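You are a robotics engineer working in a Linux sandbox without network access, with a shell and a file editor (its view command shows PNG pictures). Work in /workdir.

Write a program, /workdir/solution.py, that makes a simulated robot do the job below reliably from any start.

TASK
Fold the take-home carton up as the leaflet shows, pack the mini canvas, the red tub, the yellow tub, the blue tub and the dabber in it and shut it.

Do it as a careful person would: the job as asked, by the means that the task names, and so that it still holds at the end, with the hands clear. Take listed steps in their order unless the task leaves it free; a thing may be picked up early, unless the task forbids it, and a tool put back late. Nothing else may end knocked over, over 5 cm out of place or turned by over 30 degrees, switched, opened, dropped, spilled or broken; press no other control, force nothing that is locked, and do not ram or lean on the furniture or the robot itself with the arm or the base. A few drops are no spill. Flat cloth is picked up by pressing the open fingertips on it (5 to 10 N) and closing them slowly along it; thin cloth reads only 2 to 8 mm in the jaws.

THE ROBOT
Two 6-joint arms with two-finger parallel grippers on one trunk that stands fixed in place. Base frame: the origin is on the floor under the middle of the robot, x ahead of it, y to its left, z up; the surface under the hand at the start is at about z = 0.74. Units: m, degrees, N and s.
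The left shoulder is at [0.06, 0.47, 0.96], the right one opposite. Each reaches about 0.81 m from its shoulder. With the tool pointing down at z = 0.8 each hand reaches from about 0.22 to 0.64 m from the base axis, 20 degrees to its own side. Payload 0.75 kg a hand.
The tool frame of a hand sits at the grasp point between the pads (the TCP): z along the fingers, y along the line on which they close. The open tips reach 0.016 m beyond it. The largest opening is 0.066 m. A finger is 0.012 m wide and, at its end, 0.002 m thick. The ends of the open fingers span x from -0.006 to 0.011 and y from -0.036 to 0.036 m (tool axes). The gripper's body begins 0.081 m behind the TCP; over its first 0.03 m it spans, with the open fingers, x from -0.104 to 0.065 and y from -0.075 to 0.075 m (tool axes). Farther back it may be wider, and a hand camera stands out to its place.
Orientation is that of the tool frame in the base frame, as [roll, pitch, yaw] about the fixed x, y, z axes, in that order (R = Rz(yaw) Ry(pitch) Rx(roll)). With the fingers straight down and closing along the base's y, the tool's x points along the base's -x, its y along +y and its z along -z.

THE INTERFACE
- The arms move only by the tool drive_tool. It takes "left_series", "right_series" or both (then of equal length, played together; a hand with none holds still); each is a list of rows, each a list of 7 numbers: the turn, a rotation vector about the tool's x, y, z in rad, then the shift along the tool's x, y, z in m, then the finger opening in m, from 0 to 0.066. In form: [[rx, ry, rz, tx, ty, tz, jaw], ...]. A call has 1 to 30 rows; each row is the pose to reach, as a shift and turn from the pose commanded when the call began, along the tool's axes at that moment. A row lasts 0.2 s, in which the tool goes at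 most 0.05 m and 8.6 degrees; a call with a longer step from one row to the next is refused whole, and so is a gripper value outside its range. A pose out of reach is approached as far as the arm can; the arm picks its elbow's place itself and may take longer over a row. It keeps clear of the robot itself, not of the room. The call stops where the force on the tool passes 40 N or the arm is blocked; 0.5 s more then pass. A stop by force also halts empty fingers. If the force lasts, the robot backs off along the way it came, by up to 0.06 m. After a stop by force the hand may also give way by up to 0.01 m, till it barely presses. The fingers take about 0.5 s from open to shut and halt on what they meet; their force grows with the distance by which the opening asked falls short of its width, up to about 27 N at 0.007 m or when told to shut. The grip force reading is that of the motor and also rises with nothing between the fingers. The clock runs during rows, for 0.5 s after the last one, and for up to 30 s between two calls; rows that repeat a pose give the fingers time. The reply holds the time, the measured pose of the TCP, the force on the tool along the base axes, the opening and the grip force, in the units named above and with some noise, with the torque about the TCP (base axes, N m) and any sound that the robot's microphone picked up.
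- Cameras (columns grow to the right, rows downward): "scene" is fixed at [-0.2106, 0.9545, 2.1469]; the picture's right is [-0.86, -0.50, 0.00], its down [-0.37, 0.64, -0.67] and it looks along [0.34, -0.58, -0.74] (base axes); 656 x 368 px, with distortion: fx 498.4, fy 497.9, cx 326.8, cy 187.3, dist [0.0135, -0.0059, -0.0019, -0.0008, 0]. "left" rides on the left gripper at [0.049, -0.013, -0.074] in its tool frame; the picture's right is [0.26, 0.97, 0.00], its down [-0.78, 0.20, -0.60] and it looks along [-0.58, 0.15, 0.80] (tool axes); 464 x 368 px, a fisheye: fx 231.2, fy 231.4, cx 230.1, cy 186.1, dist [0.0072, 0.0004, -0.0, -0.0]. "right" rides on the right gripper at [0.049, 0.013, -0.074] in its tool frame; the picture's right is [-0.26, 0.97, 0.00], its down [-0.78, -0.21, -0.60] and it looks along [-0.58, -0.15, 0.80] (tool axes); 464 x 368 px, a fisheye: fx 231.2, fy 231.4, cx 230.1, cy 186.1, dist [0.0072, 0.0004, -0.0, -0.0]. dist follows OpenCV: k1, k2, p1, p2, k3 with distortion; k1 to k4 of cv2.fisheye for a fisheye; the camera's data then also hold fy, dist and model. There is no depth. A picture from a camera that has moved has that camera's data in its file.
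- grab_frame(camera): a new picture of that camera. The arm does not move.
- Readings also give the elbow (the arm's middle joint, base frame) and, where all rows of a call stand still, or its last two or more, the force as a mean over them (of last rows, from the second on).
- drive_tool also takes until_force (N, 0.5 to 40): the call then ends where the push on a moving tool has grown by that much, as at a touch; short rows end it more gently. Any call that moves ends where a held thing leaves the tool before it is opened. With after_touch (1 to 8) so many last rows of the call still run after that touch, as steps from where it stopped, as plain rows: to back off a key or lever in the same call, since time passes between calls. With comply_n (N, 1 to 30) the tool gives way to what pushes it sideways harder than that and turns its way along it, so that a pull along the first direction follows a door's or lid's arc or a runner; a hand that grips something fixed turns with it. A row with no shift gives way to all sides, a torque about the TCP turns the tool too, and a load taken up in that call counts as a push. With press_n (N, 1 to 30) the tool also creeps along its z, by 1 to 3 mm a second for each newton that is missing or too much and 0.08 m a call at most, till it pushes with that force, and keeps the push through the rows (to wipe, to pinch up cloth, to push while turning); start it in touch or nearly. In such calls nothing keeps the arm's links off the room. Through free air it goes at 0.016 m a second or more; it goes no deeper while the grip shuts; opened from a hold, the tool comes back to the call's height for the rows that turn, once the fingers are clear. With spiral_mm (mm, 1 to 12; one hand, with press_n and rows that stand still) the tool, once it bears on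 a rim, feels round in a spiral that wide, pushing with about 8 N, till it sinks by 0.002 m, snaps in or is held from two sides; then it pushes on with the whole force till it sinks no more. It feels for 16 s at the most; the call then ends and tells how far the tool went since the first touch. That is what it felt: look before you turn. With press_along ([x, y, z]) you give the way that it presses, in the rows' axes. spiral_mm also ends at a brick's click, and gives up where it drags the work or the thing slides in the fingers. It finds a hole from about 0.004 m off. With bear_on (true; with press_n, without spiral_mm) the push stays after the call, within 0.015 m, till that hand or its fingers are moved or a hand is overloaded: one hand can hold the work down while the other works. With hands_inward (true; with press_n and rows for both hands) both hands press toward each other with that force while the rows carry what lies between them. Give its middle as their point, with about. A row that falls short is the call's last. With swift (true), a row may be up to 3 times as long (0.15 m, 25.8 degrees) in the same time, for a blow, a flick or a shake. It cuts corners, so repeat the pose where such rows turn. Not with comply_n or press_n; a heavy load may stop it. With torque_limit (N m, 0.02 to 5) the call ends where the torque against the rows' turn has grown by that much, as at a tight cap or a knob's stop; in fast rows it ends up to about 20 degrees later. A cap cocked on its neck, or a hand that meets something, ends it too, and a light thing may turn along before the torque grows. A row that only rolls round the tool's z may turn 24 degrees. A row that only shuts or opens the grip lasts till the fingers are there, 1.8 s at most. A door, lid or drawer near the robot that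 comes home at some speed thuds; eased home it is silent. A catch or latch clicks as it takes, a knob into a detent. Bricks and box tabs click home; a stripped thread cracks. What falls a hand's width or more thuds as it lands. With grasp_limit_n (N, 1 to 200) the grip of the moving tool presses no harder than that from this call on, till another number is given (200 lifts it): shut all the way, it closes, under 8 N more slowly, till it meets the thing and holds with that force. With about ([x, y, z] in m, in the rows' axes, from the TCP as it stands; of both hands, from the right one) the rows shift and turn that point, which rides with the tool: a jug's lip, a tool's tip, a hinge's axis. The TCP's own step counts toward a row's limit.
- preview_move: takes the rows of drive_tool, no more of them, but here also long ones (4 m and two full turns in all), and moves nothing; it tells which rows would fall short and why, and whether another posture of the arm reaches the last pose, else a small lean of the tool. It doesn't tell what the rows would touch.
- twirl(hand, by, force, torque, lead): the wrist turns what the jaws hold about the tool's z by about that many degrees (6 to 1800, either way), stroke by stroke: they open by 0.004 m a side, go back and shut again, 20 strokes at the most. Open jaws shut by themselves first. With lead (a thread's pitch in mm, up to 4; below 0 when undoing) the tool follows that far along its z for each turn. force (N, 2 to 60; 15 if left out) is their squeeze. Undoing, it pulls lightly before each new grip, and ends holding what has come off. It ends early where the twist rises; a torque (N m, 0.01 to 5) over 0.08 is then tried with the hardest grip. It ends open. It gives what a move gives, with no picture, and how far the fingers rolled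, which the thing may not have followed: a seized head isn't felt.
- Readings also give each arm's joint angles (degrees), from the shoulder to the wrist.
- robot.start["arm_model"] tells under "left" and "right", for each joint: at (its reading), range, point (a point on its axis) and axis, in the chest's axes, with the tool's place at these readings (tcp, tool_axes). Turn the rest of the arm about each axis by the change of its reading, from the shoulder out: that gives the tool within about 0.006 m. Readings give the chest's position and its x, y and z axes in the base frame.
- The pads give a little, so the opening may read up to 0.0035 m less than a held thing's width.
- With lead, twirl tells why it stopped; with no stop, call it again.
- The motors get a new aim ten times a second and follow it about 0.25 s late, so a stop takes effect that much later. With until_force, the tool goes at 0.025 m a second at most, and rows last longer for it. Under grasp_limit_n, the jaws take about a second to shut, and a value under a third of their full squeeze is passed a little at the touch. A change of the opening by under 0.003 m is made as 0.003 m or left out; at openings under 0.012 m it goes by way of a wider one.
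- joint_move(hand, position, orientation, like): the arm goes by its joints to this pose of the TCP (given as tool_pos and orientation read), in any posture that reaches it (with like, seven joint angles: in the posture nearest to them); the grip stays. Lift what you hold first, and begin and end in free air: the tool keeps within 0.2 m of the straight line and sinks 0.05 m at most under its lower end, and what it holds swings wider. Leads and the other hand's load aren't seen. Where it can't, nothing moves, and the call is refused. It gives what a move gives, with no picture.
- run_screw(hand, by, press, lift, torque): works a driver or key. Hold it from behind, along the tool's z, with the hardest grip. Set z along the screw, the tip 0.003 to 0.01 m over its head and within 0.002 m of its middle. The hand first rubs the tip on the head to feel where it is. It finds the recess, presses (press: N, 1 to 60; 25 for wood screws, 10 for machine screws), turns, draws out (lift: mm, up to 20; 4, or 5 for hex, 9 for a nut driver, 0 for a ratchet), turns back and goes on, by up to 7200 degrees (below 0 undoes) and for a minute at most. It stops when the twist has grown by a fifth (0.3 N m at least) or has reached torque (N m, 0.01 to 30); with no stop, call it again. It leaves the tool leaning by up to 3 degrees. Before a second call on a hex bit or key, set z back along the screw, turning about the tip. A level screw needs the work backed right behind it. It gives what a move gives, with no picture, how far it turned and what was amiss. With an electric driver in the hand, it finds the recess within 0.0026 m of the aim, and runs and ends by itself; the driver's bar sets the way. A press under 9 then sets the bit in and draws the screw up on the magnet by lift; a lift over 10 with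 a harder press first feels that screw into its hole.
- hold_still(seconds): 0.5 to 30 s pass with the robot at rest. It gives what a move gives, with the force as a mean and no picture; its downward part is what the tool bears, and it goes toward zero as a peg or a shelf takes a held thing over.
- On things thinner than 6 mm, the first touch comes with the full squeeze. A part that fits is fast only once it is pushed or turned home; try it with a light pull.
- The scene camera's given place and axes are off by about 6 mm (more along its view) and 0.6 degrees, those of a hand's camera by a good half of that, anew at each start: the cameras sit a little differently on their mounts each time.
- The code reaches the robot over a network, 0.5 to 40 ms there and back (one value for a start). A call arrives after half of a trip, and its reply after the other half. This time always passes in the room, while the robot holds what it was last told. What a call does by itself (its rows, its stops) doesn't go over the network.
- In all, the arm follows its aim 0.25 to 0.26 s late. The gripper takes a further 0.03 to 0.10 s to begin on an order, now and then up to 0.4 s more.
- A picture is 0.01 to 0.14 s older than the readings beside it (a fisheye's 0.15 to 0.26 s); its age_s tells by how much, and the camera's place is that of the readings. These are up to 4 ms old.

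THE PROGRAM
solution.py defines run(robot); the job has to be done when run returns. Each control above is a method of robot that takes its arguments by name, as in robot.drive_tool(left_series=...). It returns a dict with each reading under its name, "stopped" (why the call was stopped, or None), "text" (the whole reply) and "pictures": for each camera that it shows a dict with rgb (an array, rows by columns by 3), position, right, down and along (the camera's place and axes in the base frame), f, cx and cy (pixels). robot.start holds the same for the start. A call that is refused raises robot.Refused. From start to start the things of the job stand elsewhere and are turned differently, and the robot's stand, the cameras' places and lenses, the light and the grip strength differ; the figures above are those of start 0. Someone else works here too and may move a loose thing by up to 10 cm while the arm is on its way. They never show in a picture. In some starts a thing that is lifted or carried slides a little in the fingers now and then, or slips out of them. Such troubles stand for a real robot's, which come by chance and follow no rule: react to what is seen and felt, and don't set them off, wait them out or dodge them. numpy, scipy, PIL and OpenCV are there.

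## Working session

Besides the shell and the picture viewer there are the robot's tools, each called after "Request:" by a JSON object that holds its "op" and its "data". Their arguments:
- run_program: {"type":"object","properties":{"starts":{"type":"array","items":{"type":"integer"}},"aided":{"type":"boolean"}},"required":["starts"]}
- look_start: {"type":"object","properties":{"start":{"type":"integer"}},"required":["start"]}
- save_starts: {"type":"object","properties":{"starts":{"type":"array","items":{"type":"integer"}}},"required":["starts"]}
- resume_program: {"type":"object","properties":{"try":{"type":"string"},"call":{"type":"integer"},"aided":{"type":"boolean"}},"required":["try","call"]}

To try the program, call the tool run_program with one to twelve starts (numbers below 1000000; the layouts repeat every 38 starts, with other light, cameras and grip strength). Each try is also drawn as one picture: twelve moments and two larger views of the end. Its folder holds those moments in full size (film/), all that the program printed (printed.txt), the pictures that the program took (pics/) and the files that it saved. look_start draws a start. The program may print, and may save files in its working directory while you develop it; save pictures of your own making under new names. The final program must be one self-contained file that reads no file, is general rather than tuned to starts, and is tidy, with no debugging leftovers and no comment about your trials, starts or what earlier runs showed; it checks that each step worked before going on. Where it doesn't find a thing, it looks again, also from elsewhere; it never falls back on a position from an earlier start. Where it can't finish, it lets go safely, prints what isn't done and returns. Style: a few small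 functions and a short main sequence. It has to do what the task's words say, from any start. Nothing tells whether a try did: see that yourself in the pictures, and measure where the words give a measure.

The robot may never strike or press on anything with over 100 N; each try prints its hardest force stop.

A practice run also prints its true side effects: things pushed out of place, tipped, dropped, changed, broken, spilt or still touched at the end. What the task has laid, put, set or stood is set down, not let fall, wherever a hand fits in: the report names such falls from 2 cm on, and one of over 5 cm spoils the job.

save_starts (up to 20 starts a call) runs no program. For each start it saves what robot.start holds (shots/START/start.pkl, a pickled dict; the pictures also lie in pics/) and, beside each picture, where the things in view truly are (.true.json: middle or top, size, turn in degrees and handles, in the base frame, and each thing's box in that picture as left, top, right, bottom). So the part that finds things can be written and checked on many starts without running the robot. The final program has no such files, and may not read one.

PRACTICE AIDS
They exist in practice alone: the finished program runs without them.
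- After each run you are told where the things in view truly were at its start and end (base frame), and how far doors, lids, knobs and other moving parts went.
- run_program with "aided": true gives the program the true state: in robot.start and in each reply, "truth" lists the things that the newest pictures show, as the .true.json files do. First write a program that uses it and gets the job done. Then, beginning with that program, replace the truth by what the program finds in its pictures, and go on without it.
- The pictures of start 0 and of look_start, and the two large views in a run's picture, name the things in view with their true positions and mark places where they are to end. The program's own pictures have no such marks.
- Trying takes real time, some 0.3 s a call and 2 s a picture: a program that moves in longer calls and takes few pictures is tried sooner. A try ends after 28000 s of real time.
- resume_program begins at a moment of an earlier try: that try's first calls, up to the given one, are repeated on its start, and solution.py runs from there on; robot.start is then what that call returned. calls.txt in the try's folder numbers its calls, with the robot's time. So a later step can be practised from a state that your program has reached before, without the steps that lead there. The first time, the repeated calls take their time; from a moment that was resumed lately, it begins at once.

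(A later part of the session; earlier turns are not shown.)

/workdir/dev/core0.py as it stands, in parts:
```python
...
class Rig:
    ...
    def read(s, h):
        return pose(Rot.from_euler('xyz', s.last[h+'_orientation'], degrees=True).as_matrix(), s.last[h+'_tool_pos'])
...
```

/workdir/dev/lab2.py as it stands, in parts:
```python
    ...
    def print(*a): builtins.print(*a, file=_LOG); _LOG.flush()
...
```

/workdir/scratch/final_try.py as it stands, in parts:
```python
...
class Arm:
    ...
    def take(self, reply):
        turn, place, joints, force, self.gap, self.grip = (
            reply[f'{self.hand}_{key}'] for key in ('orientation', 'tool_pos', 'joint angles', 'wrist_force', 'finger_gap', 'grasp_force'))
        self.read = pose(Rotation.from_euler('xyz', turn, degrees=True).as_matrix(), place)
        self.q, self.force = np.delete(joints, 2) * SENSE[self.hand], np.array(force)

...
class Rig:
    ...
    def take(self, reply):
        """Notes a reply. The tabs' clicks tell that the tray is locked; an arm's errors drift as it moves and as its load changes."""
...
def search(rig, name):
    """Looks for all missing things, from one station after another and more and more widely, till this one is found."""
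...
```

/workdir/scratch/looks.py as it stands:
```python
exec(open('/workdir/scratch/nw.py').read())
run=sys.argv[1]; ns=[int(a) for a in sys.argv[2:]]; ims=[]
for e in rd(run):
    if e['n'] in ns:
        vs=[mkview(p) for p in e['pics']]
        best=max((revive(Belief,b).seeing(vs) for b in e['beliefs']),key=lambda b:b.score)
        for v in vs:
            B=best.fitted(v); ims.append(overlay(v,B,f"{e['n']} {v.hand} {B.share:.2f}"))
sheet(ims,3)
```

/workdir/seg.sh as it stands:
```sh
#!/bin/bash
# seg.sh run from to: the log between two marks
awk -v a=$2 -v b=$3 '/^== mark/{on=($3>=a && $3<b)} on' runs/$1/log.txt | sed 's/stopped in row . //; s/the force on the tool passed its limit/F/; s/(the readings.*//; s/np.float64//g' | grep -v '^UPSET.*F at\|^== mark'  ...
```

View /workdir/scratch/a.jpg

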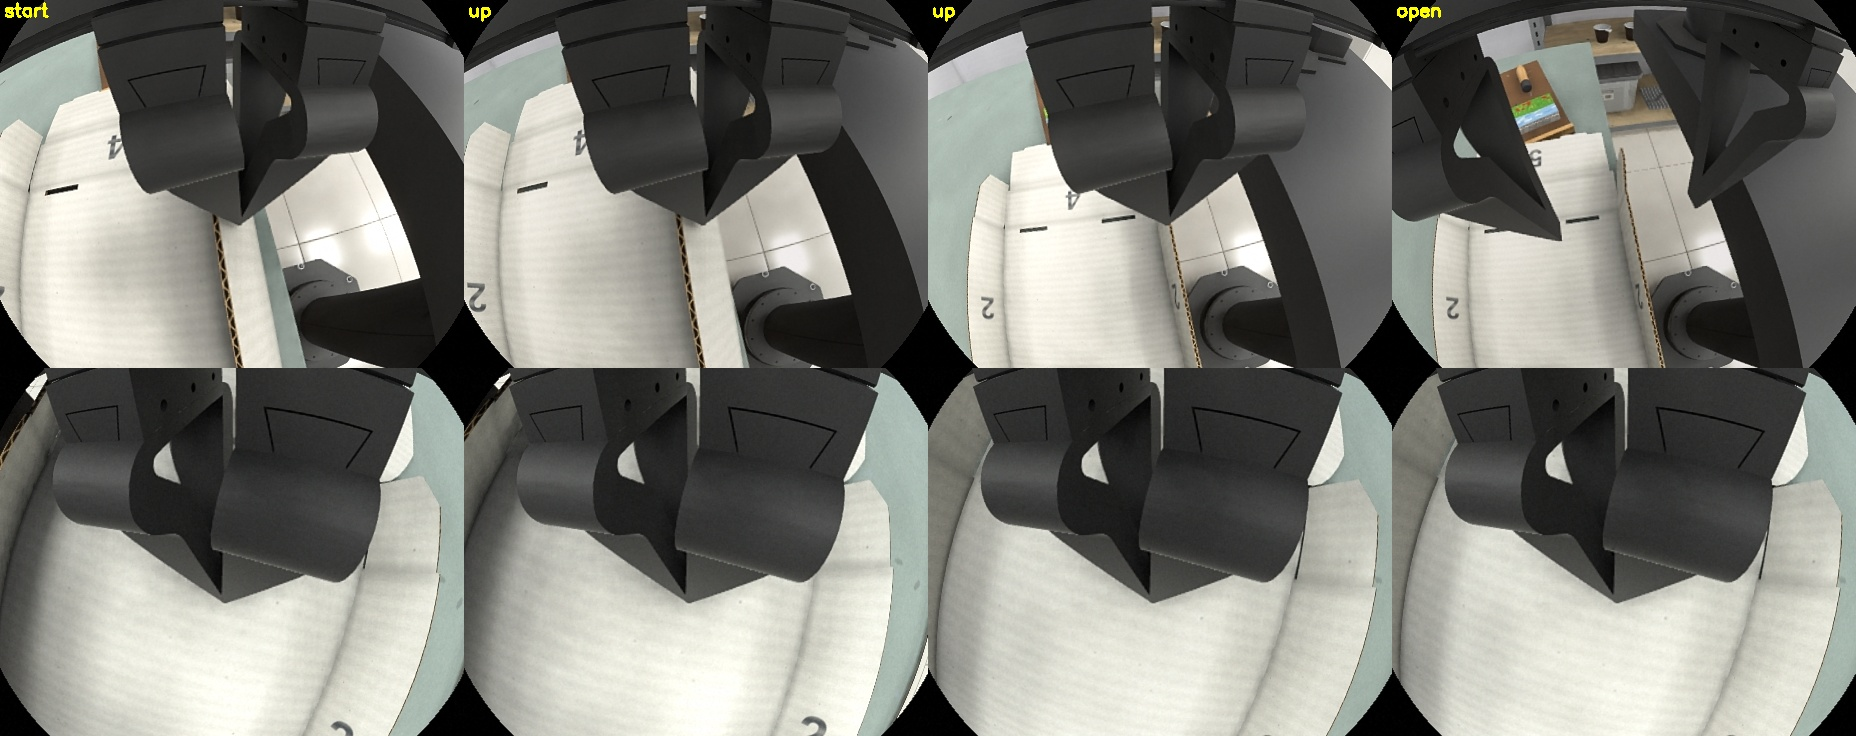

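```bash
cd /workdir; for s in 14 19 10 15 18 39 49; do echo "=== $s"; awk '/^ACT back lift_lid/{on=1} /^DONE 2/{on=0} on' runs/045_start$s/log.txt | grep -v '^ see\|^== mark' | sed 's/stopped in row . //; s/the force on the tool passed its limit/F/; s/(the readings.*//; s/np.float64//g' | grep -v '^UPSET' | cut -c1-170; done
```

```text
=== 14
ACT back lift_lid 8.1
 stances flap l along 0 lean -8 tilt 0 side 1 score 8.1; sideL r along -30 lean 0 tilt 0 side 1 score 14.9;
 #668 grip | l [8 335 20] e[3 -1 -1] F[0 2 0] gap 2.4/14 | hold 21 | flap=67 | [0.392, -0.084, 0.741] -1.0 0
 #669 lid | l [1 314 104] e[-3 4 -6] F[9 -9 -4] gap 2.4/13 | hold 17 | lid=5 | [0.392, -0.082, 0.741] 0.0 0
  -> 674 t=848 [ 0.401 -0.083] 0 inner=89(96) back=6(nan)
ACT back raise_back 9.5
 stances back l along 0 lean 0 tilt 0 side 1 score 10.1; sideL r along -30 lean -30 tilt 0 side -1 score 9.5;
   !! 682 (left hand): F at 42 N ; 
  -> 689 t=868 [ 0.404 -0.08 ] -1
ACT back raise_back 9.8
 stances back l along 0 lean -8 tilt 0 side 1 score 9.8; sideL r along -30 lean -30 tilt 0 side -1 score 10.3;
 #698 raise | l [5 188 187] e[0 0 -2] F[-1 1 -6] gap 0.0/25 | hold 19 | top=86 inner=93 lid=15 | [0.408, -0.077, 0.741] -1.0 0
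 #699 raise | l [4 109 66] e[-1 2 -8] F[-5 8 4] gap 0.0/25 | hold 16 | back=82 lid=7 | [0.408, -0.077, 0.741] -1.0 0
 #700 raise | l [7 97 71] e[2 2 -0] F[-6 12 5] gap 0.0/26 | hold 18 | back=91 lid=12 bearR=98 | [0.408, -0.077, 0.741] -1.0 0
  -> 706 t=892 [ 0.413 -0.071] -1 back=32(nan) lid=8(nan)
=== 19
ACT back lift_lid 6.8
 stances flap l along 0 lean -8 tilt 0 side 1 score 6.8; sideL r along -30 lean 0 tilt 0 side 1 score 14.8;
 #518 grip | l [6 335 21] e[1 -0 -1] F[-4 1 0] gap 2.2/12 | hold 17 | flap=68 | [0.382, -0.082, 0.741] 0.0 0
 #519 lid | l [3 308 113] e[-2 -1 2] F[7 -9 -4] gap 2.5/11 | hold 14 | lid=2 | [0.381, -0.08, 0.741] 0.0 0
  -> 524 t=661 [ 0.39  -0.083] 1 top=89(81) inner=89(98) back=6(nan)
ACT back raise_back 9.2
 stances back l along 0 lean 0 tilt 0 side 1 score 9.2; sideL r along -30 lean -30 tilt 0 side -1 score 9.6;
   !! 533 (left hand): F at 40 N ; 
  -> 540 t=680 [ 0.386 -0.08 ] 1 top=90(81) inner=90(98) back=11(nan)
ACT back raise_back 10.3
 stances back l along 0 lean 8 tilt 0 side 1 score 13.1; sideL r along -30 lean -30 tilt 0 side -1 score 10.3;
 #551 raise | l [-7 191 186] e[-2 2 -3] F[-4 2 -5] gap 0.0/21 | hold 20 | lid=12 | [0.397, -0.072, 0.741] 0.0 0
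 #552 raise | l [-5 105 69] e[-1 -1 -5] F[-3 5 3] gap 0.0/22 | hold 19 | back=79 lid=5 | [0.397, -0.072, 0.741] 0.0 0
 #553 raise | l [-8 93 69] e[-3 -2 -2] F[-8 8 3] gap 0.0/21 | hold 21 | back=88 | [0.397, -0.072, 0.741] 0.0 0
  -> 559 t=707 [ 0.384 -0.072] -2 top=90(81) inner=90(98) back=33(nan)
=== 10
ACT back lift_lid 9.9
 stances flap l along 0 lean -8 tilt 0 side 1 score 9.9; sideL r along -30 lean 0 tilt 0 side 1 score 14.8;
 #534 grip | l [6 335 21] e[2 -0 0] F[0 0 1] gap 2.2/14 | hold 18 | flap=66 | [0.386, -0.089, 0.741] -1.0 0
 #535 lid | l [4 311 111] e[-1 -0 1] F[6 -8 -4] gap 2.3/13 | hold 16 | lid=2 | [0.386, -0.088, 0.741] 0.0 0
  -> 540 t=662 [ 0.39  -0.085] 0 top=90(82) inner=89(97) back=7(nan)
ACT back raise_back 9.5
 stances back l along 0 lean 0 tilt 0 side 1 score 9.9; sideL r along -30 lean -30 tilt 0 side -1 score 9.5;
 #549 raise | l [-3 192 187] e[-2 4 -1] F[-5 3 -3] gap 0.0/25 | hold 18 | lid=12 | [0.391, -0.089, 0.741] -1.0 0
 #550 raise | l [-3 107 69] e[-2 1 -5] F[-5 7 4] gap 0.0/26 | hold 17 | back=79 lid=5 | [0.391, -0.089, 0.741] -1.0 0
 #551 raise | l [-2 91 70] e[-1 -4 -0] F[-6 9 3] gap 0.0/26 | hold 18 | back=91 | [0.391, -0.089, 0.741] -1.0 0
  -> 557 t=688 [ 0.399 -0.084] 0 top=89(82) inner=89(97) back=35(nan)
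ACT back raise_back 10.7
 stances back l along 0 lean 8 tilt 0 side 1 score 13.7; sideL r along -30 lean -30 tilt 0 side -1 score 10.7;
 #566 raise | l [-6 189 193] e[-1 0 4] F[-6 4 -2] gap 0.0/25 | hold 17 | lid=3 | [0.397, -0.088, 0.741] -1.0 0
 #567 raise | l [-6 106 71] e[-1 -1 -3] F[-3 4 4] gap 0.0/26 | hold 20 | back=82 | [0.397, -0.087, 0.741] -1.0 0
 #568 raise | l [-7 94 69] e[-2 -1 -2] F[-8 9 4] gap 0.0/25 | hold 22 | back=91 lid=5 | [0.397, -0.087, 0.741] -1.0 0
  -> 574 t=711 [ 0.406 -0.084] 0 top=89(82) inner=89(97)
=== 15
ACT back lift_lid 9.0
 stances flap l along 0 lean -8 tilt 0 side 1 score 9.0; sideL r along -30 lean 0 tilt 0 side -1 score 14.8;
 #602 grip | l [5 335 20] e[0 -1 -1] F[0 1 4] gap 2.4/13 | hold 18 | top=91 flap=65 | [0.38, -0.089, 0.741] 0.0 0
 #603 lid | l [3 310 112] e[-1 0 1] F[7 -8 -5] gap 2.4/13 | hold 16 | lid=2 | [0.38, -0.088, 0.741] 0.0 0
  -> 608 t=734 [ 0.382 -0.083] -1 back=7(nan) flap=61(64)
ACT back raise_back 10.2
 stances back l along 0 lean 0 tilt 0 side 1 score 12.1; sideL r along -30 lean -30 tilt 0 side -1 score 10.2;
 #617 raise | l [-1 193 190] e[-1 5 1] F[-2 2 -5] gap 0.0/18 | hold 20 | lid=12 | [0.378, -0.088, 0.741] 0.0 0
 #618 raise | l [-1 107 71] e[-1 1 -3] F[-5 7 4] gap 0.0/18 | hold 18 | back=83 lid=5 | [0.378, -0.088, 0.741] 0.0 0
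 #619 raise | l [3 95 72] e[3 -0 1] F[-6 12 5] gap 0.0/18 | hold 18 | back=91 lid=12 | [0.378, -0.088, 0.741] 0.0 0
  -> 625 t=758 [ 0.379 -0.084] -1 back=34(nan) flap=67(64)
ACT back raise_back 10.6
 stances back l along 0 lean 8 tilt 0 side 1 score 13.7; sideL r along -30 lean -30 tilt 0 side -1 score 10.6;
 #633 raise | l [-6 191 190] e[-1 3 1] F[-2 2 -5] gap 0.0/17 | hold 16 | lid=3 | [0.38, -0.085, 0.741] 0.0 0
 #634 raise | l [-4 106 69] e[1 -1 -5] F[-6 6 4] gap 0.0/18 | hold 17 | back=82 | [0.381, -0.085, 0.741] -1.0 0
 #635 raise | l [-5 93 72] e[0 -2 1] F[-6 10 5] gap 0.0/18 | hold 16 | back=91 lid=7 | [0.381, -0.084, 0.741] -1.0 0
  -> 641 t=780 [ 0.382 -0.08 ] -1
=== 18
ACT back lift_lid 7.7
 stances flap l along 0 lean -8 tilt 0 side 1 score 7.7; sideL r along -30 lean 0 tilt 0 side 1 score 14.9;
 #543 grip | l [5 335 19] e[0 -1 -1] F[1 -0 3] gap 2.3/14 | hold 18 | flap=67 | [0.386, -0.09, 0.741] 0.0 0
 #544 lid | l [3 311 111] e[-1 1 1] F[7 -8 -3] gap 2.3/14 | hold 13 | lid=2 | [0.386, -0.089, 0.741] 0.0 0
  -> 549 t=677 [ 0.387 -0.087] -1 top=90(82) inner=89(97) back=8(nan)
ACT back raise_back 9.5
 stances back l along 0 lean 0 tilt 0 side 1 score 9.6; sideL r along -30 lean -30 tilt 0 side -1 score 9.5;
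 #557 raise | l [-2 195 186] e[-2 6 -2] F[-0 1 -5] gap 0.0/26 | hold 11 | lid=12 | [0.384, -0.086, 0.741] -1.0 0
 #558 raise | l [-1 107 67] e[-1 1 -7] F[-6 7 3] gap 0.0/26 | hold 13 | back=81 lid=5 | [0.385, -0.086, 0.741] -1.0 0
 #559 raise | l [2 94 71] e[2 -1 1] F[-8 11 4] gap 0.0/26 | hold 16 | back=91 lid=9 | [0.385, -0.086, 0.741] -1.0 0
  -> 565 t=702 [ 0.392 -0.078] -1 top=90(82) inner=90(96) back=35(nan)
ACT back raise_back 10.7
 stances back l along 0 lean 8 tilt 0 side 1 score 13.7; sideL r along -30 lean -30 tilt 0 side -1 score 10.7;
 #573 raise | l [-6 193 190] e[-1 5 1] F[-2 2 -4] gap 0.0/26 | hold 15 | lid=2 | [0.388, -0.084, 0.741] -1.0 0
 #574 raise | l [-6 105 70] e[-1 -2 -4] F[-6 6 4] gap 0.0/26 | hold 18 | back=78 | [0.388, -0.084, 0.741] -1.0 0
 #575 raise | l [-6 93 70] e[-1 -3 -0] F[-7 7 3] gap 0.0/26 | hold 19 | back=87 | [0.388, -0.083, 0.741] -1.0 0
  -> 581 t=725 [ 0.386 -0.074] -2 top=90(82) inner=89(96)
=== 39
ACT back lift_lid 9.3
 stances flap l along 0 lean -8 tilt 0 side 1 score 9.3; sideL r along -30 lean 0 tilt 0 side 1 score 14.8;
 #584 grip | l [6 335 20] e[2 0 -0] F[0 1 3] gap 2.2/13 | hold 16 | flap=67 | [0.388, -0.084, 0.741] 0.0 0
 #585 lid | l [1 311 112] e[-3 1 2] F[7 -9 -4] gap 2.2/13 | hold 15 | lid=2 flap=64 | [0.388, -0.083, 0.741] 1.0 0
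  -> 590 t=717 [ 0.393 -0.081] 1 top=90(82) inner=90(97) back=10(nan)
ACT back raise_back 9.6
 stances back l along 0 lean 0 tilt 0 side 1 score 11.7; sideL r along -30 lean -30 tilt 0 side -1 score 9.6;
 #599 raise | l [-2 190 190] e[-1 3 2] F[-4 4 -3] gap 0.0/22 | hold 14 | lid=12 | [0.398, -0.084, 0.741] 0.0 0
 #600 raise | l [0 106 72] e[0 1 -2] F[-6 8 4] gap 0.0/22 | hold 17 | back=77 lid=6 | [0.398, -0.084, 0.741] 0.0 0
 #601 raise | l [-3 94 70] e[-2 -0 -0] F[-6 8 4] gap 0.0/22 | hold 15 | back=86 | [0.398, -0.084, 0.741] 0.0 0
  -> 607 t=742 [ 0.394 -0.08 ] -1 top=89(82) inner=89(97) back=31(nan)
ACT back raise_back 10.6
 stances back l along 0 lean 8 tilt 0 side 1 score 13.7; sideL r along -30 lean -30 tilt 0 side -1 score 10.6;
 #616 raise | l [-8 192 189] e[-2 4 1] F[-4 2 -4] gap 0.0/23 | hold 17 | lid=3 | [0.399, -0.082, 0.741] 0.0 0
 #617 raise | l [-5 102 71] e[0 -4 -3] F[-7 7 3] gap 0.0/23 | hold 20 | back=80 | [0.399, -0.082, 0.741] 0.0 0
 #618 raise | l [-7 93 70] e[-1 -2 -0] F[-7 7 3] gap 0.0/23 | hold 21 | back=88 | [0.399, -0.082, 0.741] 0.0 0
  -> 624 t=765 [ 0.391 -0.077] -2 top=89(82) inner=89(97) back=36(nan)
=== 49
ACT back lift_lid 9.1
 stances flap l along 0 lean -8 tilt 0 side 1 score 9.1; sideL r along -30 lean 0 tilt 0 side 1 score 14.8;
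 #519 grip | l [7 334 21] e[2 -2 0] F[-2 3 5] gap 2.3/15 | hold 18 | flap=68 | [0.388, -0.089, 0.741] 0.0 0
 #520 lid | l [2 311 113] e[-3 -0 3] F[6 -9 -4] gap 2.3/13 | hold 15 | lid=2 flap=65 | [0.387, -0.087, 0.741] 0.0 0
  -> 525 t=638 [ 0.391 -0.085] 1 top=89(83) inner=89(96) back=9(nan)
ACT back raise_back 9.6
 stances back l along 0 lean 0 tilt 0 side 1 score 10.9; sideL r along -30 lean -30 tilt 0 side -1 score 9.6;
 #533 raise | l [-2 192 191] e[-1 3 4] F[-6 6 -2] gap 0.0/23 | hold 15 | lid=12 | [0.395, -0.089, 0.741] -1.0 0
 #534 raise | l [-1 106 70] e[-1 -0 -3] F[-4 8 4] gap 0.0/23 | hold 14 | back=79 lid=5 | [0.395, -0.089, 0.741] -1.0 0
 #535 raise | l [-3 91 70] e[-2 -4 1] F[-5 10 3] gap 0.0/23 | hold 16 | back=91 | [0.395, -0.089, 0.741] -1.0 0
  -> 541 t=662 [ 0.398 -0.083] 0 top=90(83) inner=90(96) back=34(nan)
ACT back raise_back 10.6
 stances back l along 0 lean 8 tilt 0 side 1 score 13.7; sideL r along -30 lean -30 tilt 0 side -1 score 10.6;
 #549 raise | l [-6 192 192] e[-1 3 4] F[-4 3 -3] gap 0.0/26 | hold 14 | lid=2 | [0.4, -0.087, 0.741] 0.0 0
 #550 raise | l [-7 105 71] e[-2 -1 -3] F[-6 7 4] gap 0.0/26 | hold 15 | back=78 | [0.4, -0.087, 0.741] 0.0 0
 #551 raise | l [-7 94 70] e[-1 -2 -0] F[-7 9 2] gap 0.0/25 | hold 13 | back=88 | [0.4, -0.087, 0.741] 0.0 0
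  -> 557 t=685 [ 0.406 -0.082] 1 top=89(83) inner=89(96)
```

```bash
cd /workdir; W=180 ./seg.sh 045_start6 555 600 | grep -v '^ see'; echo; W=180 ./seg.sh 045_start9 0 40 | cut -c1-200; echo;  W=180 ./seg.sh 045_start14 0 100 | cut -c1-200 | head -40; grep -B6 -A3 'UPSET 678' runs/045_start15/log.txt | cut -c1-200
```

```text
ACT mini canvas search 4
 sighted mini canvas -0.03 [0.4425 0.3775 0.746 ] -48 true [0.516, -0.457, 0.754] 175.0
 sighted mini canvas 0.63 [ 0.51   -0.4575  0.74  ] 174 true [0.516, -0.457, 0.754] 175.0
 sighted red tub 0.59 [0.5    0.5125 0.746 ] 0 true [0.5, 0.515, 0.756] 167.0
 sighted red tub -0.04 [ 0.5025 -0.43    0.746 ] 0 true [0.5, 0.515, 0.756] 167.0
 sighted yellow tub 0.58 [0.485  0.4425 0.746 ] 0 true [0.483, 0.445, 0.756] -153.0
 sighted yellow tub 0.01 [ 0.5175 -0.4425  0.74  ] 0 true [0.483, 0.445, 0.756] -153.0
 sighted blue tub 0.55 [0.4675 0.3725 0.746 ] 0 true [0.467, 0.375, 0.756] -113.0
 sighted blue tub -0.05 [ 0.3775 -0.4025  0.74  ] 0 true [0.467, 0.375, 0.756] -113.0
 sighted dabber 0.13 [0.26  0.225 0.74 ] 126 true [0.531, -0.343, 0.754] -95.0
 sighted dabber 0.62 [ 0.5275 -0.345   0.746 ] -96 true [0.531, -0.343, 0.754] -95.0
  -> 564 t=746 [ 0.398 -0.081] 1 top=90(82) inner=89(97)
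ACT mini canvas pick 14.4
 pick mini canvas right lean 0 take 15.0 put 14.4
 sighted mini canvas 0.68 [ 0.512  -0.4615  0.74  ] 174 true [0.516, -0.457, 0.754] 175.0
 sighted mini canvas 0.63 [ 0.514  -0.4605  0.74  ] 174 true [0.516, -0.457, 0.754] 175.0
 #572 grip | r [116 -382  5] e[7 -1 3] F[-9 2 6] gap 49.6/13 | lid=-1 | [0.399, -0.084, 0.741] 1.0 0
   !! 573 (right hand): the held thing left the tool; 
UPSET 573 (right hand): the held thing left the tool; the commanded pose is now the measured one
  -> 580 t=765 [ 0.396 -0.083] 1 top=90(82) inner=90(97)
ACT mini canvas place 4
UPSET 581 nothing is in the jaws
  -> 588 t=773 [ 0.396 -0.083] 1 top=90(82) inner=91(97)
ACT mini canvas search 4
 sighted mini canvas -0.03 [0.4725 0.4    0.746 ] -132 true [0.521, -0.46, 0.754] -170.0
 sighted mini canvas 0.62 [ 0.5125 -0.46    0.74  ] -168 true [0.521, -0.46, 0.754] -170.0
  -> 591 t=776 [ 0.395 -0.084] 1 top=90(82) inner=91(97)
ACT mini canvas pick 14.4
 pick mini canvas right lean 0 take 14.6 put 14.4
 sighted mini canvas 0.67 [ 0.5165 -0.462   0.74  ] -168 true [0.521, -0.46, 0.754] -170.0
 sighted mini canvas 0.67 [ 0.5175 -0.461   0.74  ] -168 true [0.521, -0.46, 0.754] -170.0
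 #599 grip | r [118 -379  2] e[4 1 2] F[-4 -0 6] gap 49.3/13 | | [0.399, -0.084, 0.741] 1.0 0
  -> 600 t=786 [ 0.395 -0.084] 1 top=90(82)

 here -97.0; (0,0,0) 3.6 (-1,0,0) 2.5 (0,-1,0) 4.3
MOVE slide [ 0.39 -0.13] 5
 stances front r along -95 lean 0 tilt 0 side -1 score 14.5; back l along 104 lean -15 tilt -12 side 1 score 11.3;
 see 9 rl 0.89 0.84x169 0.89x289 
   !! 13 (left hand): F at 40 N ; 
 see 20 lr 0.95 0.96x165 0.95x385 
  -> 20 t=22 [ 0.418 -0.072] 27
 here -77.3; (0,0,0) 3.9 (-1,0,0) 2.6 (0,-1,0) 4.8
MOVE slide [ 0.39 -0.13] 5
 stances front r along -95 lean -15 tilt 0 side -1 score 13.3; back l along 104 lean -15 tilt -12 side -1 score 10.8;
 see 23 rl 0.91 0.85x155 0.91x360 
 see 32 lr 0.90 0.90x236 0.90x405 
  -> 32 t=41 [ 0.396 -0.132] 8
ACT sideR lift 6.1
 stances sideR r along -15 lean 0 tilt -7 side 1 score 6.5; sideR l along 15 lean -30 tilt 15 side 1 score 8.1;
 see 35 rl 0.87 0.87x152 0.87x298 
 see 39 r 0.84 0.84x156 
 see 42 r 0.89 0.89x134 
 #46 edge | r [108 -21  4] e[-1 -5 1] F[5 -5 10] gap 64.3/6 | hold 29 | | [0.402, -0.141, 0.741] 8.0 0
 #47 up | r [100 -28  7] e[-7 -12 -11] F[31 4 -5] gap 65.0/9 | hold 29 | | [0.395, -0.144, 0.741] 6.0 0
 #48 up 27 2.2 | r [96 -31 15] e[-8 -15 -11] F[33 6 -3] gap 65.0/10 | hold 30 | sideR=10 | [0.393, -0.145, 0.741] 5.0 0
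 #49 up 39 3.6 | r [94 -32 22] e[-5 -16 -13] F[31 4 -3] gap 65.0/10 | hold 29 | sideR=20 | [0.392, -0.146, 0.741] 5.0 0
 #50 up 42 5.0 | r [91 -32 27] e[-6 -16 -9] F[31 3 -0] gap 64.6/8 | hold 29 | sideR=26 | [0.392, -0.146, 0.741] 5.0 0
 see 54 r 0.86 0.86x103 mm+7
 #58 edge | r [106 -15  6] e[-1 1 3] F[8 -3 13] gap 64.0/6 | hold 29 | sideR=6 | [0.393, -0.146, 0.741] 5.0 0
 #59 up | r [101 -19  7] e[-5 -3 -3] F[28 7 0] gap 64.6/8 | hold 26 | | [0.389, -0.147, 0.741] 3.0 0
 #60 up 33 0.3 | r [96 -23 15] e[-5 -8 -6] F[28 8 -1] gap 64.6/7 | hold 28 | sideR=17 | [0.385, -0.149, 0.741] 2.0 0
 #61 up 47 1.1 | r [91 -26 22] e[-2 -10 -10] F[26 6 -2] gap 64.3/7 | hold 24 | sideR=25 | [0.384, -0.15, 0.741] 1.0 0
 #62 up 60 2.5 | r [84 -25 32] e[-0 -10 -4] F[24 4 1] gap 64.0/6 | hold 25 | sideR=41 | [0.384, -0.151, 0.741] 1.0 0
 #63 up 75 3.0 | r [65 -23 33] e[-6 -7 -6] F[15 2 -0] gap 63.0/3 | hold 25 | sideR=66 | [0.384, -0.151, 0.741] 1.0 0
 #64 up 95 1.8 | r [55 -21 31] e[-4 -5 -8] F[18 6 -2] gap 63.4/4 | hold 24 | sideR=80 | [0.384, -0.151, 0.741] 1.0 0
 #65 up 98 0.6 | r [55 -21 31] e[-2 -5 -8] F[18 4 -2] gap 63.0/3 | hold 24 | | [0.384, -0.151, 0.741] 1.0 0
 see 71 lr 0.88 0.86x174 0.88x326 
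  -> 71 t=87 [ 0.385 -0.151] 2 sideR=45(43)

 here 0.1; (0,0,0) 3.6 (-1,0,0) 2.5 (0,-1,0) 4.3
MOVE slide [ 0.39 -0.13] 5
 stances front r along -95 lean -15 tilt 0 side -1 score 13.4; back l along 104 lean -15 tilt -12 side 1 score 11.6;
 see 9 rl 0.89 0.84x158 0.89x281 
   !! 12 (left hand): F at 40 N ; 
 see 19 lr 0.94 0.95x151 0.94x402 mm+7
  -> 19 t=22 [ 0.377 -0.117] 6
ACT sideR lift 4.4
 stances sideR r along -15 lean 0 tilt -7 side 1 score 9.4; sideR l along 0 lean -30 tilt 30 side 1 score 8.8;
 see 22 rl 0.90 0.90x150 0.90x309 
 see 27 r 0.91 0.91x148 
 see 30 r 0.88 0.88x127 mm+7
 #34 edge | r [107 -21  5] e[-1 -5 2] F[7 -5 12] gap 63.2/6 | hold 27 | | [0.374, -0.118, 0.741] 6.0 0
 #35 up | r [102 -25  8] e[-5 -9 -9] F[30 7 -4] gap 64.3/10 | hold 29 | sideR=3 | [0.37, -0.119, 0.741] 5.0 0
 #36 up 28 1.8 | r [98 -27 14] e[-4 -11 -11] F[28 6 -5] gap 64.3/10 | hold 28 | sideR=10 | [0.368, -0.121, 0.741] 4.0 0
 #37 up 39 3.7 | r [95 -28 26] e[-3 -12 -7] F[29 6 -1] gap 64.3/9 | hold 28 | sideR=25 | [0.368, -0.121, 0.741] 4.0 0
 #38 up 42 4.5 | r [93 -28 30] e[-4 -12 -6] F[28 5 2] gap 63.9/9 | hold 27 | sideR=30 | [0.368, -0.121, 0.741] 4.0 0
 see 42 r 0.87 0.87x107 
 #46 edge | r [107 -18  4] e[0 -2 2] F[18 1 12] gap 64.3/6 | hold 27 | sideR=7 | [0.369, -0.121, 0.741] 4.0 0
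 #47 up | r [104 -21  5] e[-2 -5 -4] F[25 5 -0] gap 64.6/8 | hold 26 | | [0.366, -0.122, 0.741] 3.0 0
 #48 up 29 0.8 | r [98 -23 15] e[-3 -7 -6] F[24 7 -2] gap 64.3/7 | hold 28 | sideR=19 | [0.363, -0.123, 0.741] 2.0 0
 #49 up 43 1.7 | r [92 -23 27] e[-3 -7 -3] F[24 9 1] gap 64.3/6 | hold 25 | sideR=37 | [0.363, -0.123, 0.741] 2.0 0
 #50 up 60 1.7 | r [84 -23 35] e[1 -7 -2] F[20 6 3] gap 63.6/4 | hold 27 | sideR=51 | [0.363, -0.123, 0.741] 2.0 0
 #51 up 76 2.0 | r [65 -22 31] e[-6 -6 -9] F[15 5 -2] gap 63.2/4 | hold 31 | sideR=73 | [0.363, -0.123, 0.741] 2.0 0
 #52 up 96 1.1 | r [56 -21 32] e[-2 -5 -8] F[17 6 -2] gap 63.2/3 | hold 27 | sideR=89 | [0.363, -0.123, 0.741] 2.0 0
 #53 up 98 0.4 | r [55 -21 32] e[-1 -5 -7] F[12 3 -3] gap 63.2/3 | hold 29 | | [0.363, -0.123, 0.741] 2.0 0
 see 59 lr 0.90 0.89x157 0.90x301 mm+8
  -> 59 t=69 [ 0.365 -0.125] 2 sideR=50(49)
ACT sideR lay 8.1
 stances sideR r along -25 lean 8 tilt -10 side 1 score 11.7; sideR l along 60 lean -42 tilt 0 side 1 score 8.1;
 see 62 rl 0.86 0.80x126 0.86x287 mm+8
 see 64 r 0.81 0.81x137 mm+9
 #67 lay | r [110 -24 35] e[1 -3 2] F[12 6 -0] gap 0.0/24 | hold 21 | sideR=77 | [0.361, -0.126, 0.741] 1.0 0
 #68 lay | r [77 -23 33] e[-1 -2 -3] F[11 6 -5] gap 0.0/23 | hold 19 | sideR=123 | [0.361, -0.126, 0.741] 1.0 0
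 #69 lay | r [67 -23 29] e[6 -2 6] F[6 -1 5] gap 0.0/24 | hold 20 | sideR=136 fearR=-3 bearR=-3 | [0.361, -0.126, 0.741] 1.0 0
 see 75 lr 0.92 0.92x176 0.92x299 bearR-12
  -> 75 t=91 [ 0.367 -0.128] 1 sideR=77(79) bearR=-13(-1)
 here -4.6; (0,0,0) 2.4 (-1,0,0) -2.4 (0,-1,0) 2.0 (0,0,-1) 3.9 (-1,0,-1) -3.8 (0,-1,-1) 0.6 (0,1,-1) 4.7
MOVE carry [ 0.39 -0.09] -5
 stances sideR r along 20 lean 30 tilt 0 side 1 score 10.6;
  -> 671 t=814 [ 0.382 -0.08 ] -1
== mark 671 red tub
ACT red tub place 4
 see 674 rl 0.91 0.85x37 0.91x129 
 #677 down | l [-5 -1 26] e[4 -10 22] F[-5 9 17] gap 35.1/15 | | [0.38, -0.084, 0.741] -1.0 0
   !! 678 left hand out of reach: row 1 (row 1: the arm can't take that pose from this posture; short by 0.0 m and 3.0 degrees)
UPSET 678 a pose was out of reach
 see 685 lr 0.92 0.91x200 0.92x335 
  -> 685 t=830 [ 0.38  -0.082] 0
== mark 685 red tub
```

```bash
cd /workdir; W=180 ./seg.sh 045_start15 641 900 | grep -v '^ see\|sighted.* -\?0.[01][0-9] ' | head -70; grep -h ' down |' runs/04[35]_start*/log.txt | grep -v 'front=\|top=' | awk '{print}' | sed 's/.*down | //; s/| |.*//' | awk '{print}' | grep -o 'e\[[^]]*\]' | sed 's/e\[//; s/\]//' | awk '{print $3}' | sort -n | uniq -c | tr '\n' ';'
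```

```text
ACT mini canvas search 4
 sighted mini canvas 0.61 [ 0.5175 -0.35    0.746 ] -78 true [0.514, -0.351, 0.754] -73.0
 sighted red tub 0.54 [0.46  0.52  0.746] 0 true [0.462, 0.522, 0.756] 165.0
 sighted yellow tub 0.54 [0.4425 0.4525 0.746 ] 0 true [0.444, 0.453, 0.756] -155.0
 sighted blue tub 0.49 [0.425  0.3825 0.746 ] 0 true [0.427, 0.383, 0.756] -115.0
 sighted dabber 0.52 [ 0.4075 -0.38    0.746 ] 18 true [0.403, -0.381, 0.754] 17.0
  -> 644 t=785 [ 0.382 -0.08 ] -1
ACT mini canvas pick 14.4
 pick mini canvas right lean 0 take 13.8 put 14.4
 sighted mini canvas 0.68 [ 0.5155 -0.354   0.746 ] -72 true [0.514, -0.351, 0.754] -73.0
 sighted mini canvas 0.67 [ 0.5165 -0.354   0.746 ] -72 true [0.514, -0.351, 0.754] -73.0
 #652 grip | r [139 -270  8] e[-0 1 -1] F[-1 -1 3] gap 49.4/12 | lid=-1 | [0.38, -0.084, 0.741] -1.0 0
  -> 653 t=796 [ 0.382 -0.08 ] -1
ACT mini canvas place 4
 #659 down | r [-33 -33  4] e[-2 5 0] F[-3 -2 5] gap 49.4/12 | back=37 | [0.38, -0.084, 0.741] -1.0 0
 sighted mini canvas 0.69 [ 0.3503 -0.1094  0.7428] 0 true [0.347, -0.113, 0.751] -2.0
  -> 662 t=804 [ 0.382 -0.08 ] -1
ACT red tub pick 7.2
 pick red tub left lean -27 take 13.7 put 9.9
 sighted red tub 0.57 [0.458 0.524 0.746] 0 true [0.462, 0.522, 0.756] 165.0
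 sighted red tub 0.56 [0.458 0.523 0.746] 0 true [0.462, 0.522, 0.756] 165.0
 #670 grip | l [68 607 10] e[5 -1 2] F[-1 0 3] gap 35.1/14 | | [0.38, -0.084, 0.741] -1.0 0
  -> 671 t=814 [ 0.382 -0.08 ] -1
ACT red tub place 4
 #677 down | l [-5 -1 26] e[4 -10 22] F[-5 9 17] gap 35.1/15 | | [0.38, -0.084, 0.741] -1.0 0
   !! 678 left hand out of reach: row 1 (row 1: the arm can't take that pose from this posture; short by 0.0 m and 3.0 degrees)
UPSET 678 a pose was out of reach
  -> 685 t=830 [ 0.38  -0.082] 0
ACT red tub search 4
 sighted red tub 0.32 [ 0.3825 -0.0525  0.7428] 0 true [0.373, -0.062, 0.761] 0.0
  -> 691 t=833 [ 0.38  -0.083] 0 wingR=94(96)
ACT yellow tub pick 9.4
 pick yellow tub left lean 0 take 14.8 put 9.4
 sighted yellow tub 0.56 [0.4445 0.4545 0.746 ] 0 true [0.444, 0.453, 0.756] -155.0
 sighted yellow tub 0.56 [0.4435 0.4555 0.746 ] 0 true [0.444, 0.453, 0.756] -155.0
 #699 grip | l [62 536  6] e[1 -1 -1] F[1 0 5] gap 34.3/15 | | [0.38, -0.085, 0.741] -1.0 0
  -> 700 t=843 [ 0.38  -0.083] 0
ACT yellow tub place 4
 #706 down | l [-38 53  4] e[4 0 -0] F[5 -10  7] gap 32.7/14 | | [0.38, -0.085, 0.741] -1.0 0
 sighted yellow tub 0.51 [ 0.3405 -0.0251  0.7428] 0 true [0.339, -0.027, 0.753] -125.0
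  -> 709 t=852 [ 0.381 -0.082] 0
ACT blue tub pick 9.9
 pick blue tub left lean 15 take 13.9 put 11.4
 sighted blue tub 0.56 [0.427  0.3825 0.746 ] 0 true [0.427, 0.383, 0.756] -115.0
 sighted blue tub 0.56 [0.426  0.3855 0.746 ] 0 true [0.427, 0.383, 0.756] -115.0
 #717 grip | l [46 464  8] e[1 0 0] F[-5 0 3] gap 34.0/15 | | [0.38, -0.085, 0.741] -1.0 0
  -> 718 t=863 [ 0.381 -0.082] 0
ACT blue tub place 4
 #724 down | l [22 54 4] e[1 4 -1] F[-1 1 7] gap 34.0/14 | | [0.38, -0.085, 0.741] -1.0 0
 sighted blue tub 0.56 [ 0.4012 -0.0226  0.7428] 0 true [0.4, -0.027, 0.753] -124.0
  -> 727 t=873 [ 0.381 -0.082] 0
ACT dabber pick 13.7
 pick dabber right lean 0 take 14.4 put 13.7
 sighted dabber 0.63 [ 0.4095 -0.38    0.746 ] 18 true [0.403, -0.381, 0.754] 17.0
 sighted dabber 0.68 [ 0.4105 -0.379   0.746 ] 18 true [0.403, -0.381, 0.754] 17.0
 #735 grip | r [26 -299  7] e[-2 -1 -2] F[2 0 3] gap 16.2/15 | | [0.379, -0.084, 0.741] -1.0 0
  -> 736 t=884 [ 0.381 -0.082] 0
ACT dabber place 4
 #742 down | r [49 -26  4] e[2 -0 -0] F[-1 -0 4] gap 16.2/15 | bearR=93 | [0.379, -0.084, 0.741] -1.0 0
 sighted dabber 0.65 [ 0.4282 -0.1036  0.7428] 84 true [0.427, -0.111, 0.751] 88.0
  -> 745 t=892 [ 0.38  -0.082] 0
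DONE 3 892
ACT lid shut 14.2
 stances front r along 0 lean 0 tilt 0 side -1 score 14.2; back l along 0 lean 0 tilt 0 side 1 score 14.3;
 #753 swing | l [-2 188 194] e[-2 0 5] F[-5 3 -2] gap 0.0/19 | hold 3 | lid=3 | [0.379, -0.083, 0.741] -1.0 0
 #754 swing | l [-2 106 69] e[-2 1 -5] F[-4 5 4] gap 0.0/19 | hold 3 | back=83 | [0.379, -0.085, 0.741] -1.0 0
 #755 swing | l [4 71 86] e[4 7 -7] F[-5 12 3] gap 0.0/20 | hold 4 | back=91 lid=33 bearR=96 | [0.378, -0.087, 0.744] 0.0 2
 #756 swing | l [-3 74 58] e[-3 -3 -2] F[-5 7 5] gap 64.8/1 | hold 3 | lid=56 | [0.375, -0.087, 0.741] 1.0 0
 #757 swing | l [-3 72 52] e[-3 -1 -1] F[-6 7 4] gap 64.8/1 | hold 4 | lid=64 | [0.375, -0.087, 0.741] 1.0 0
 #762 first | r [0 -99 123] e[0 2 5] F[-0 0 -4] gap 0.0/18 | hold 1 | | [0.376, -0.088, 0.741] 1.0 0
      2 -3;      1 -2;      7 -1;     12 -0;     11 0;     15 1;     21 2;     16 3;     12 4;      4 5;      2 6;      2 7;      2 8;      1 12;      1 18;      1 22;
```

View /workdir/runs/045_start15/film.png

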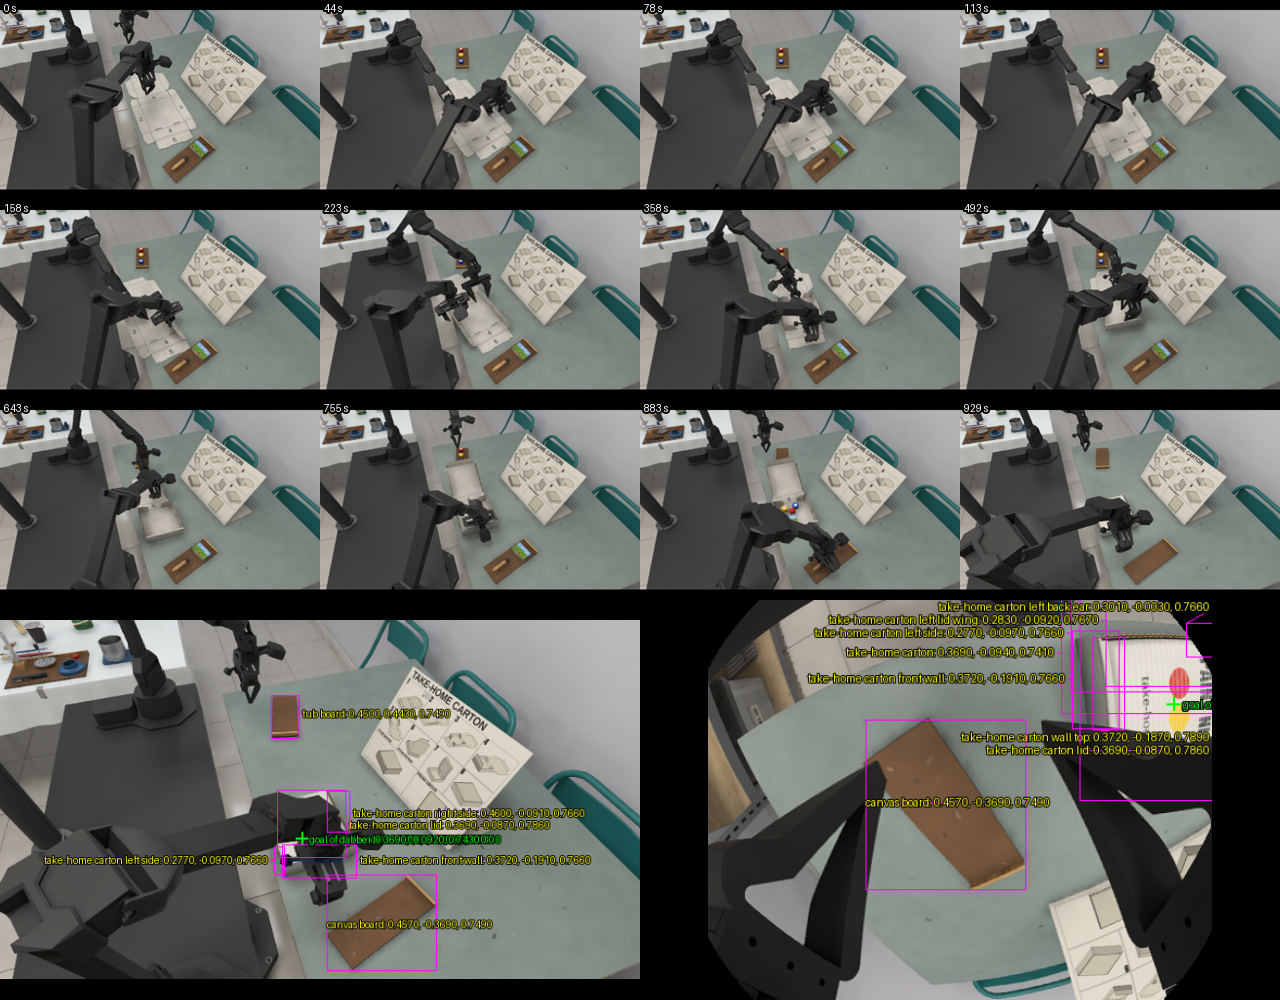

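```bash
cd /workdir; cat > scratch/downs.py <<'E'
import sys,glob,re
for run in sys.argv[1].split(','):
  for f in sorted(glob.glob(f'runs/{run}_start*/log.txt'),key=lambda f:int(re.search(r'start(\d+)',f)[1])):
    T=open(f).read(); out=[]
    for m in re.finditer(r' pick (\w+) ?\w* (\w)\w+ lean (\S+) take.*?\n(?:(?! pick ).*\n)*? #(\d+) down \| . \[(.*?)\] e\[(.*?)\] F\[(.*?)\].*\n((?:(?!== mark).*\n)*)',T):
        z=re.search(r'true \[.*, (\S+)\]',m[8]); e=m[6].split()
        out.append(f"{m[1][0]}{m[2]}{m[3]}:{','.join(e)}"+(f'#{m[4]}' if int(e[2])>5 else '')+(f'(z{z[1][2:]})' if z and float(z[1])>.7535 else '' if z else '(?)'))
    if out: print(run,re.search(r'start(\d+)',f)[1].ljust(2),*[o.ljust(18) for o in out])
E
python3 scratch/downs.py 041,043,045; python3 scratch/looks.py 045_start15 662 674 685 691 745
```

```text
041 9  mr0:-0,3,4         rl-27:2,1,3        yl-15:-1,-1,1      bl-27:-1,-0,1      dr0:4,0,1         
041 10 mr0:-0,-1,1        rl-27:4,1,2        yl0:-3,-2,1        bl-15:-0,0,4       dr0:3,-2,0        
043 0  mr0:-1,2,-0        rl-27:4,-7,12#831(z761) yl-15:3,3,3        bl15:6,-1,6#873    dr0:-3,0,1        
043 1  mr0:4,2,5          rl-27:-1,-2,3      yl0:-2,-0,2        bl-15:1,-1,2       dr15:1,-1,1       
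043 2  mr0:1,-2,-0        rl-27:2,-5,8#648   yl-15:4,-1,3       bl-27:4,-1,4       dr0:-2,0,0        
043 3  mr27:2,1,1         rl-27:0,2,3        yl-15:4,2,2        bl-27:0,-2,4       dr0:-3,2,-3       
043 4  mr0:2,2,-0         rl-27:1,-2,3       yl-15:-3,-2,2      bl-27:-0,-1,2      dr0:4,-2,3        
043 5  mr0:-1,1,4         rl-27:1,-1,4       yl-15:-1,2,3       bl-27:-1,-2,2      dr0:-2,1,0        
043 7  mr0:6,0,3          rl-27:-0,-2,2      yl-15:1,-2,2       bl-27:2,-3,3       dr0:4,-2,0        
043 8  mr0:-2,-1,-0       rl-27:-1,-2,3      yl-15:-3,-3,3      bl-27:-2,-1,2      dr0:-0,2,1        
043 11 mr0:5,-1,1         rl-27:-0,-4,7#666  yl-15:1,-1,4       bl-27:-2,-2,4      dr0:2,-3,1        
043 13 mr0:-1,-2,0        rl-27:-1,-2,3      yl-15:0,-0,3       bl-27:-1,0,2       dr0:1,-3,0        
043 16 mr0:3,2,4          rl-27:2,0,2        yl-15:2,-5,3       bl-27:2,-0,4       dr0:1,-2,1        
045 6  mr0:4,-0,-1        rl-27:-2,-2,2      yl-15:4,3,2        bl-27:4,-2,2       dr0:0,0,-1        
045 9  mr0:2,2,1          rl15:-3,1,1        yl0:2,-4,1         bl15:2,5,1         dr0:-0,-1,-0      
045 10 mr0:1,3,-3         rl-27:2,-2,8#614   yl-15:0,2,0        bl-27:1,-3,7#650   dr0:-0,-1,6#668   
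045 12 mr0:0,2,3          rl-27:1,4,2        yl-15:1,-1,0       bl-27:1,-3,3       dr0:-2,-1,0       
045 14 mr0:4,0,4          rl-27:-1,1,0       yl-15:3,-11,18#760 bl-27:-1,-1,2      dr0:-4,1,-1       
045 15 mr0:-2,5,0         rl-27:4,-10,22#677(?) yl0:4,0,-0         bl15:1,4,-1        dr0:2,-0,-0       
045 17 mr0:-2,3,-0        rl-27:0,-3,4       yl-15:1,1,-0       bl-27:-4,-0,2      dr0:-2,1,4        
045 18 mr0:1,-2,-1        rl-27:4,-1,-0      yl0:-2,-2,-2       bl-15:1,1,2        dr0:-1,-0,-1      
045 19 mr0:-1,4,0         rl15:2,-2,5(z76)   yl0:-3,-2,-1       bl15:4,-0,4        dr0:2,0,1         
045 39 mr0:-1,-0,5        rl-27:1,-2,1       yl-15:-0,1,2       bl-15:0,-1,1       dr0:-2,0,-0       
045 49 mr0:-3,1,1         rl-27:-0,-0,2      yl-15:-2,-2,-0     bl-27:-2,-3,5      dr0:0,-3,2        
```

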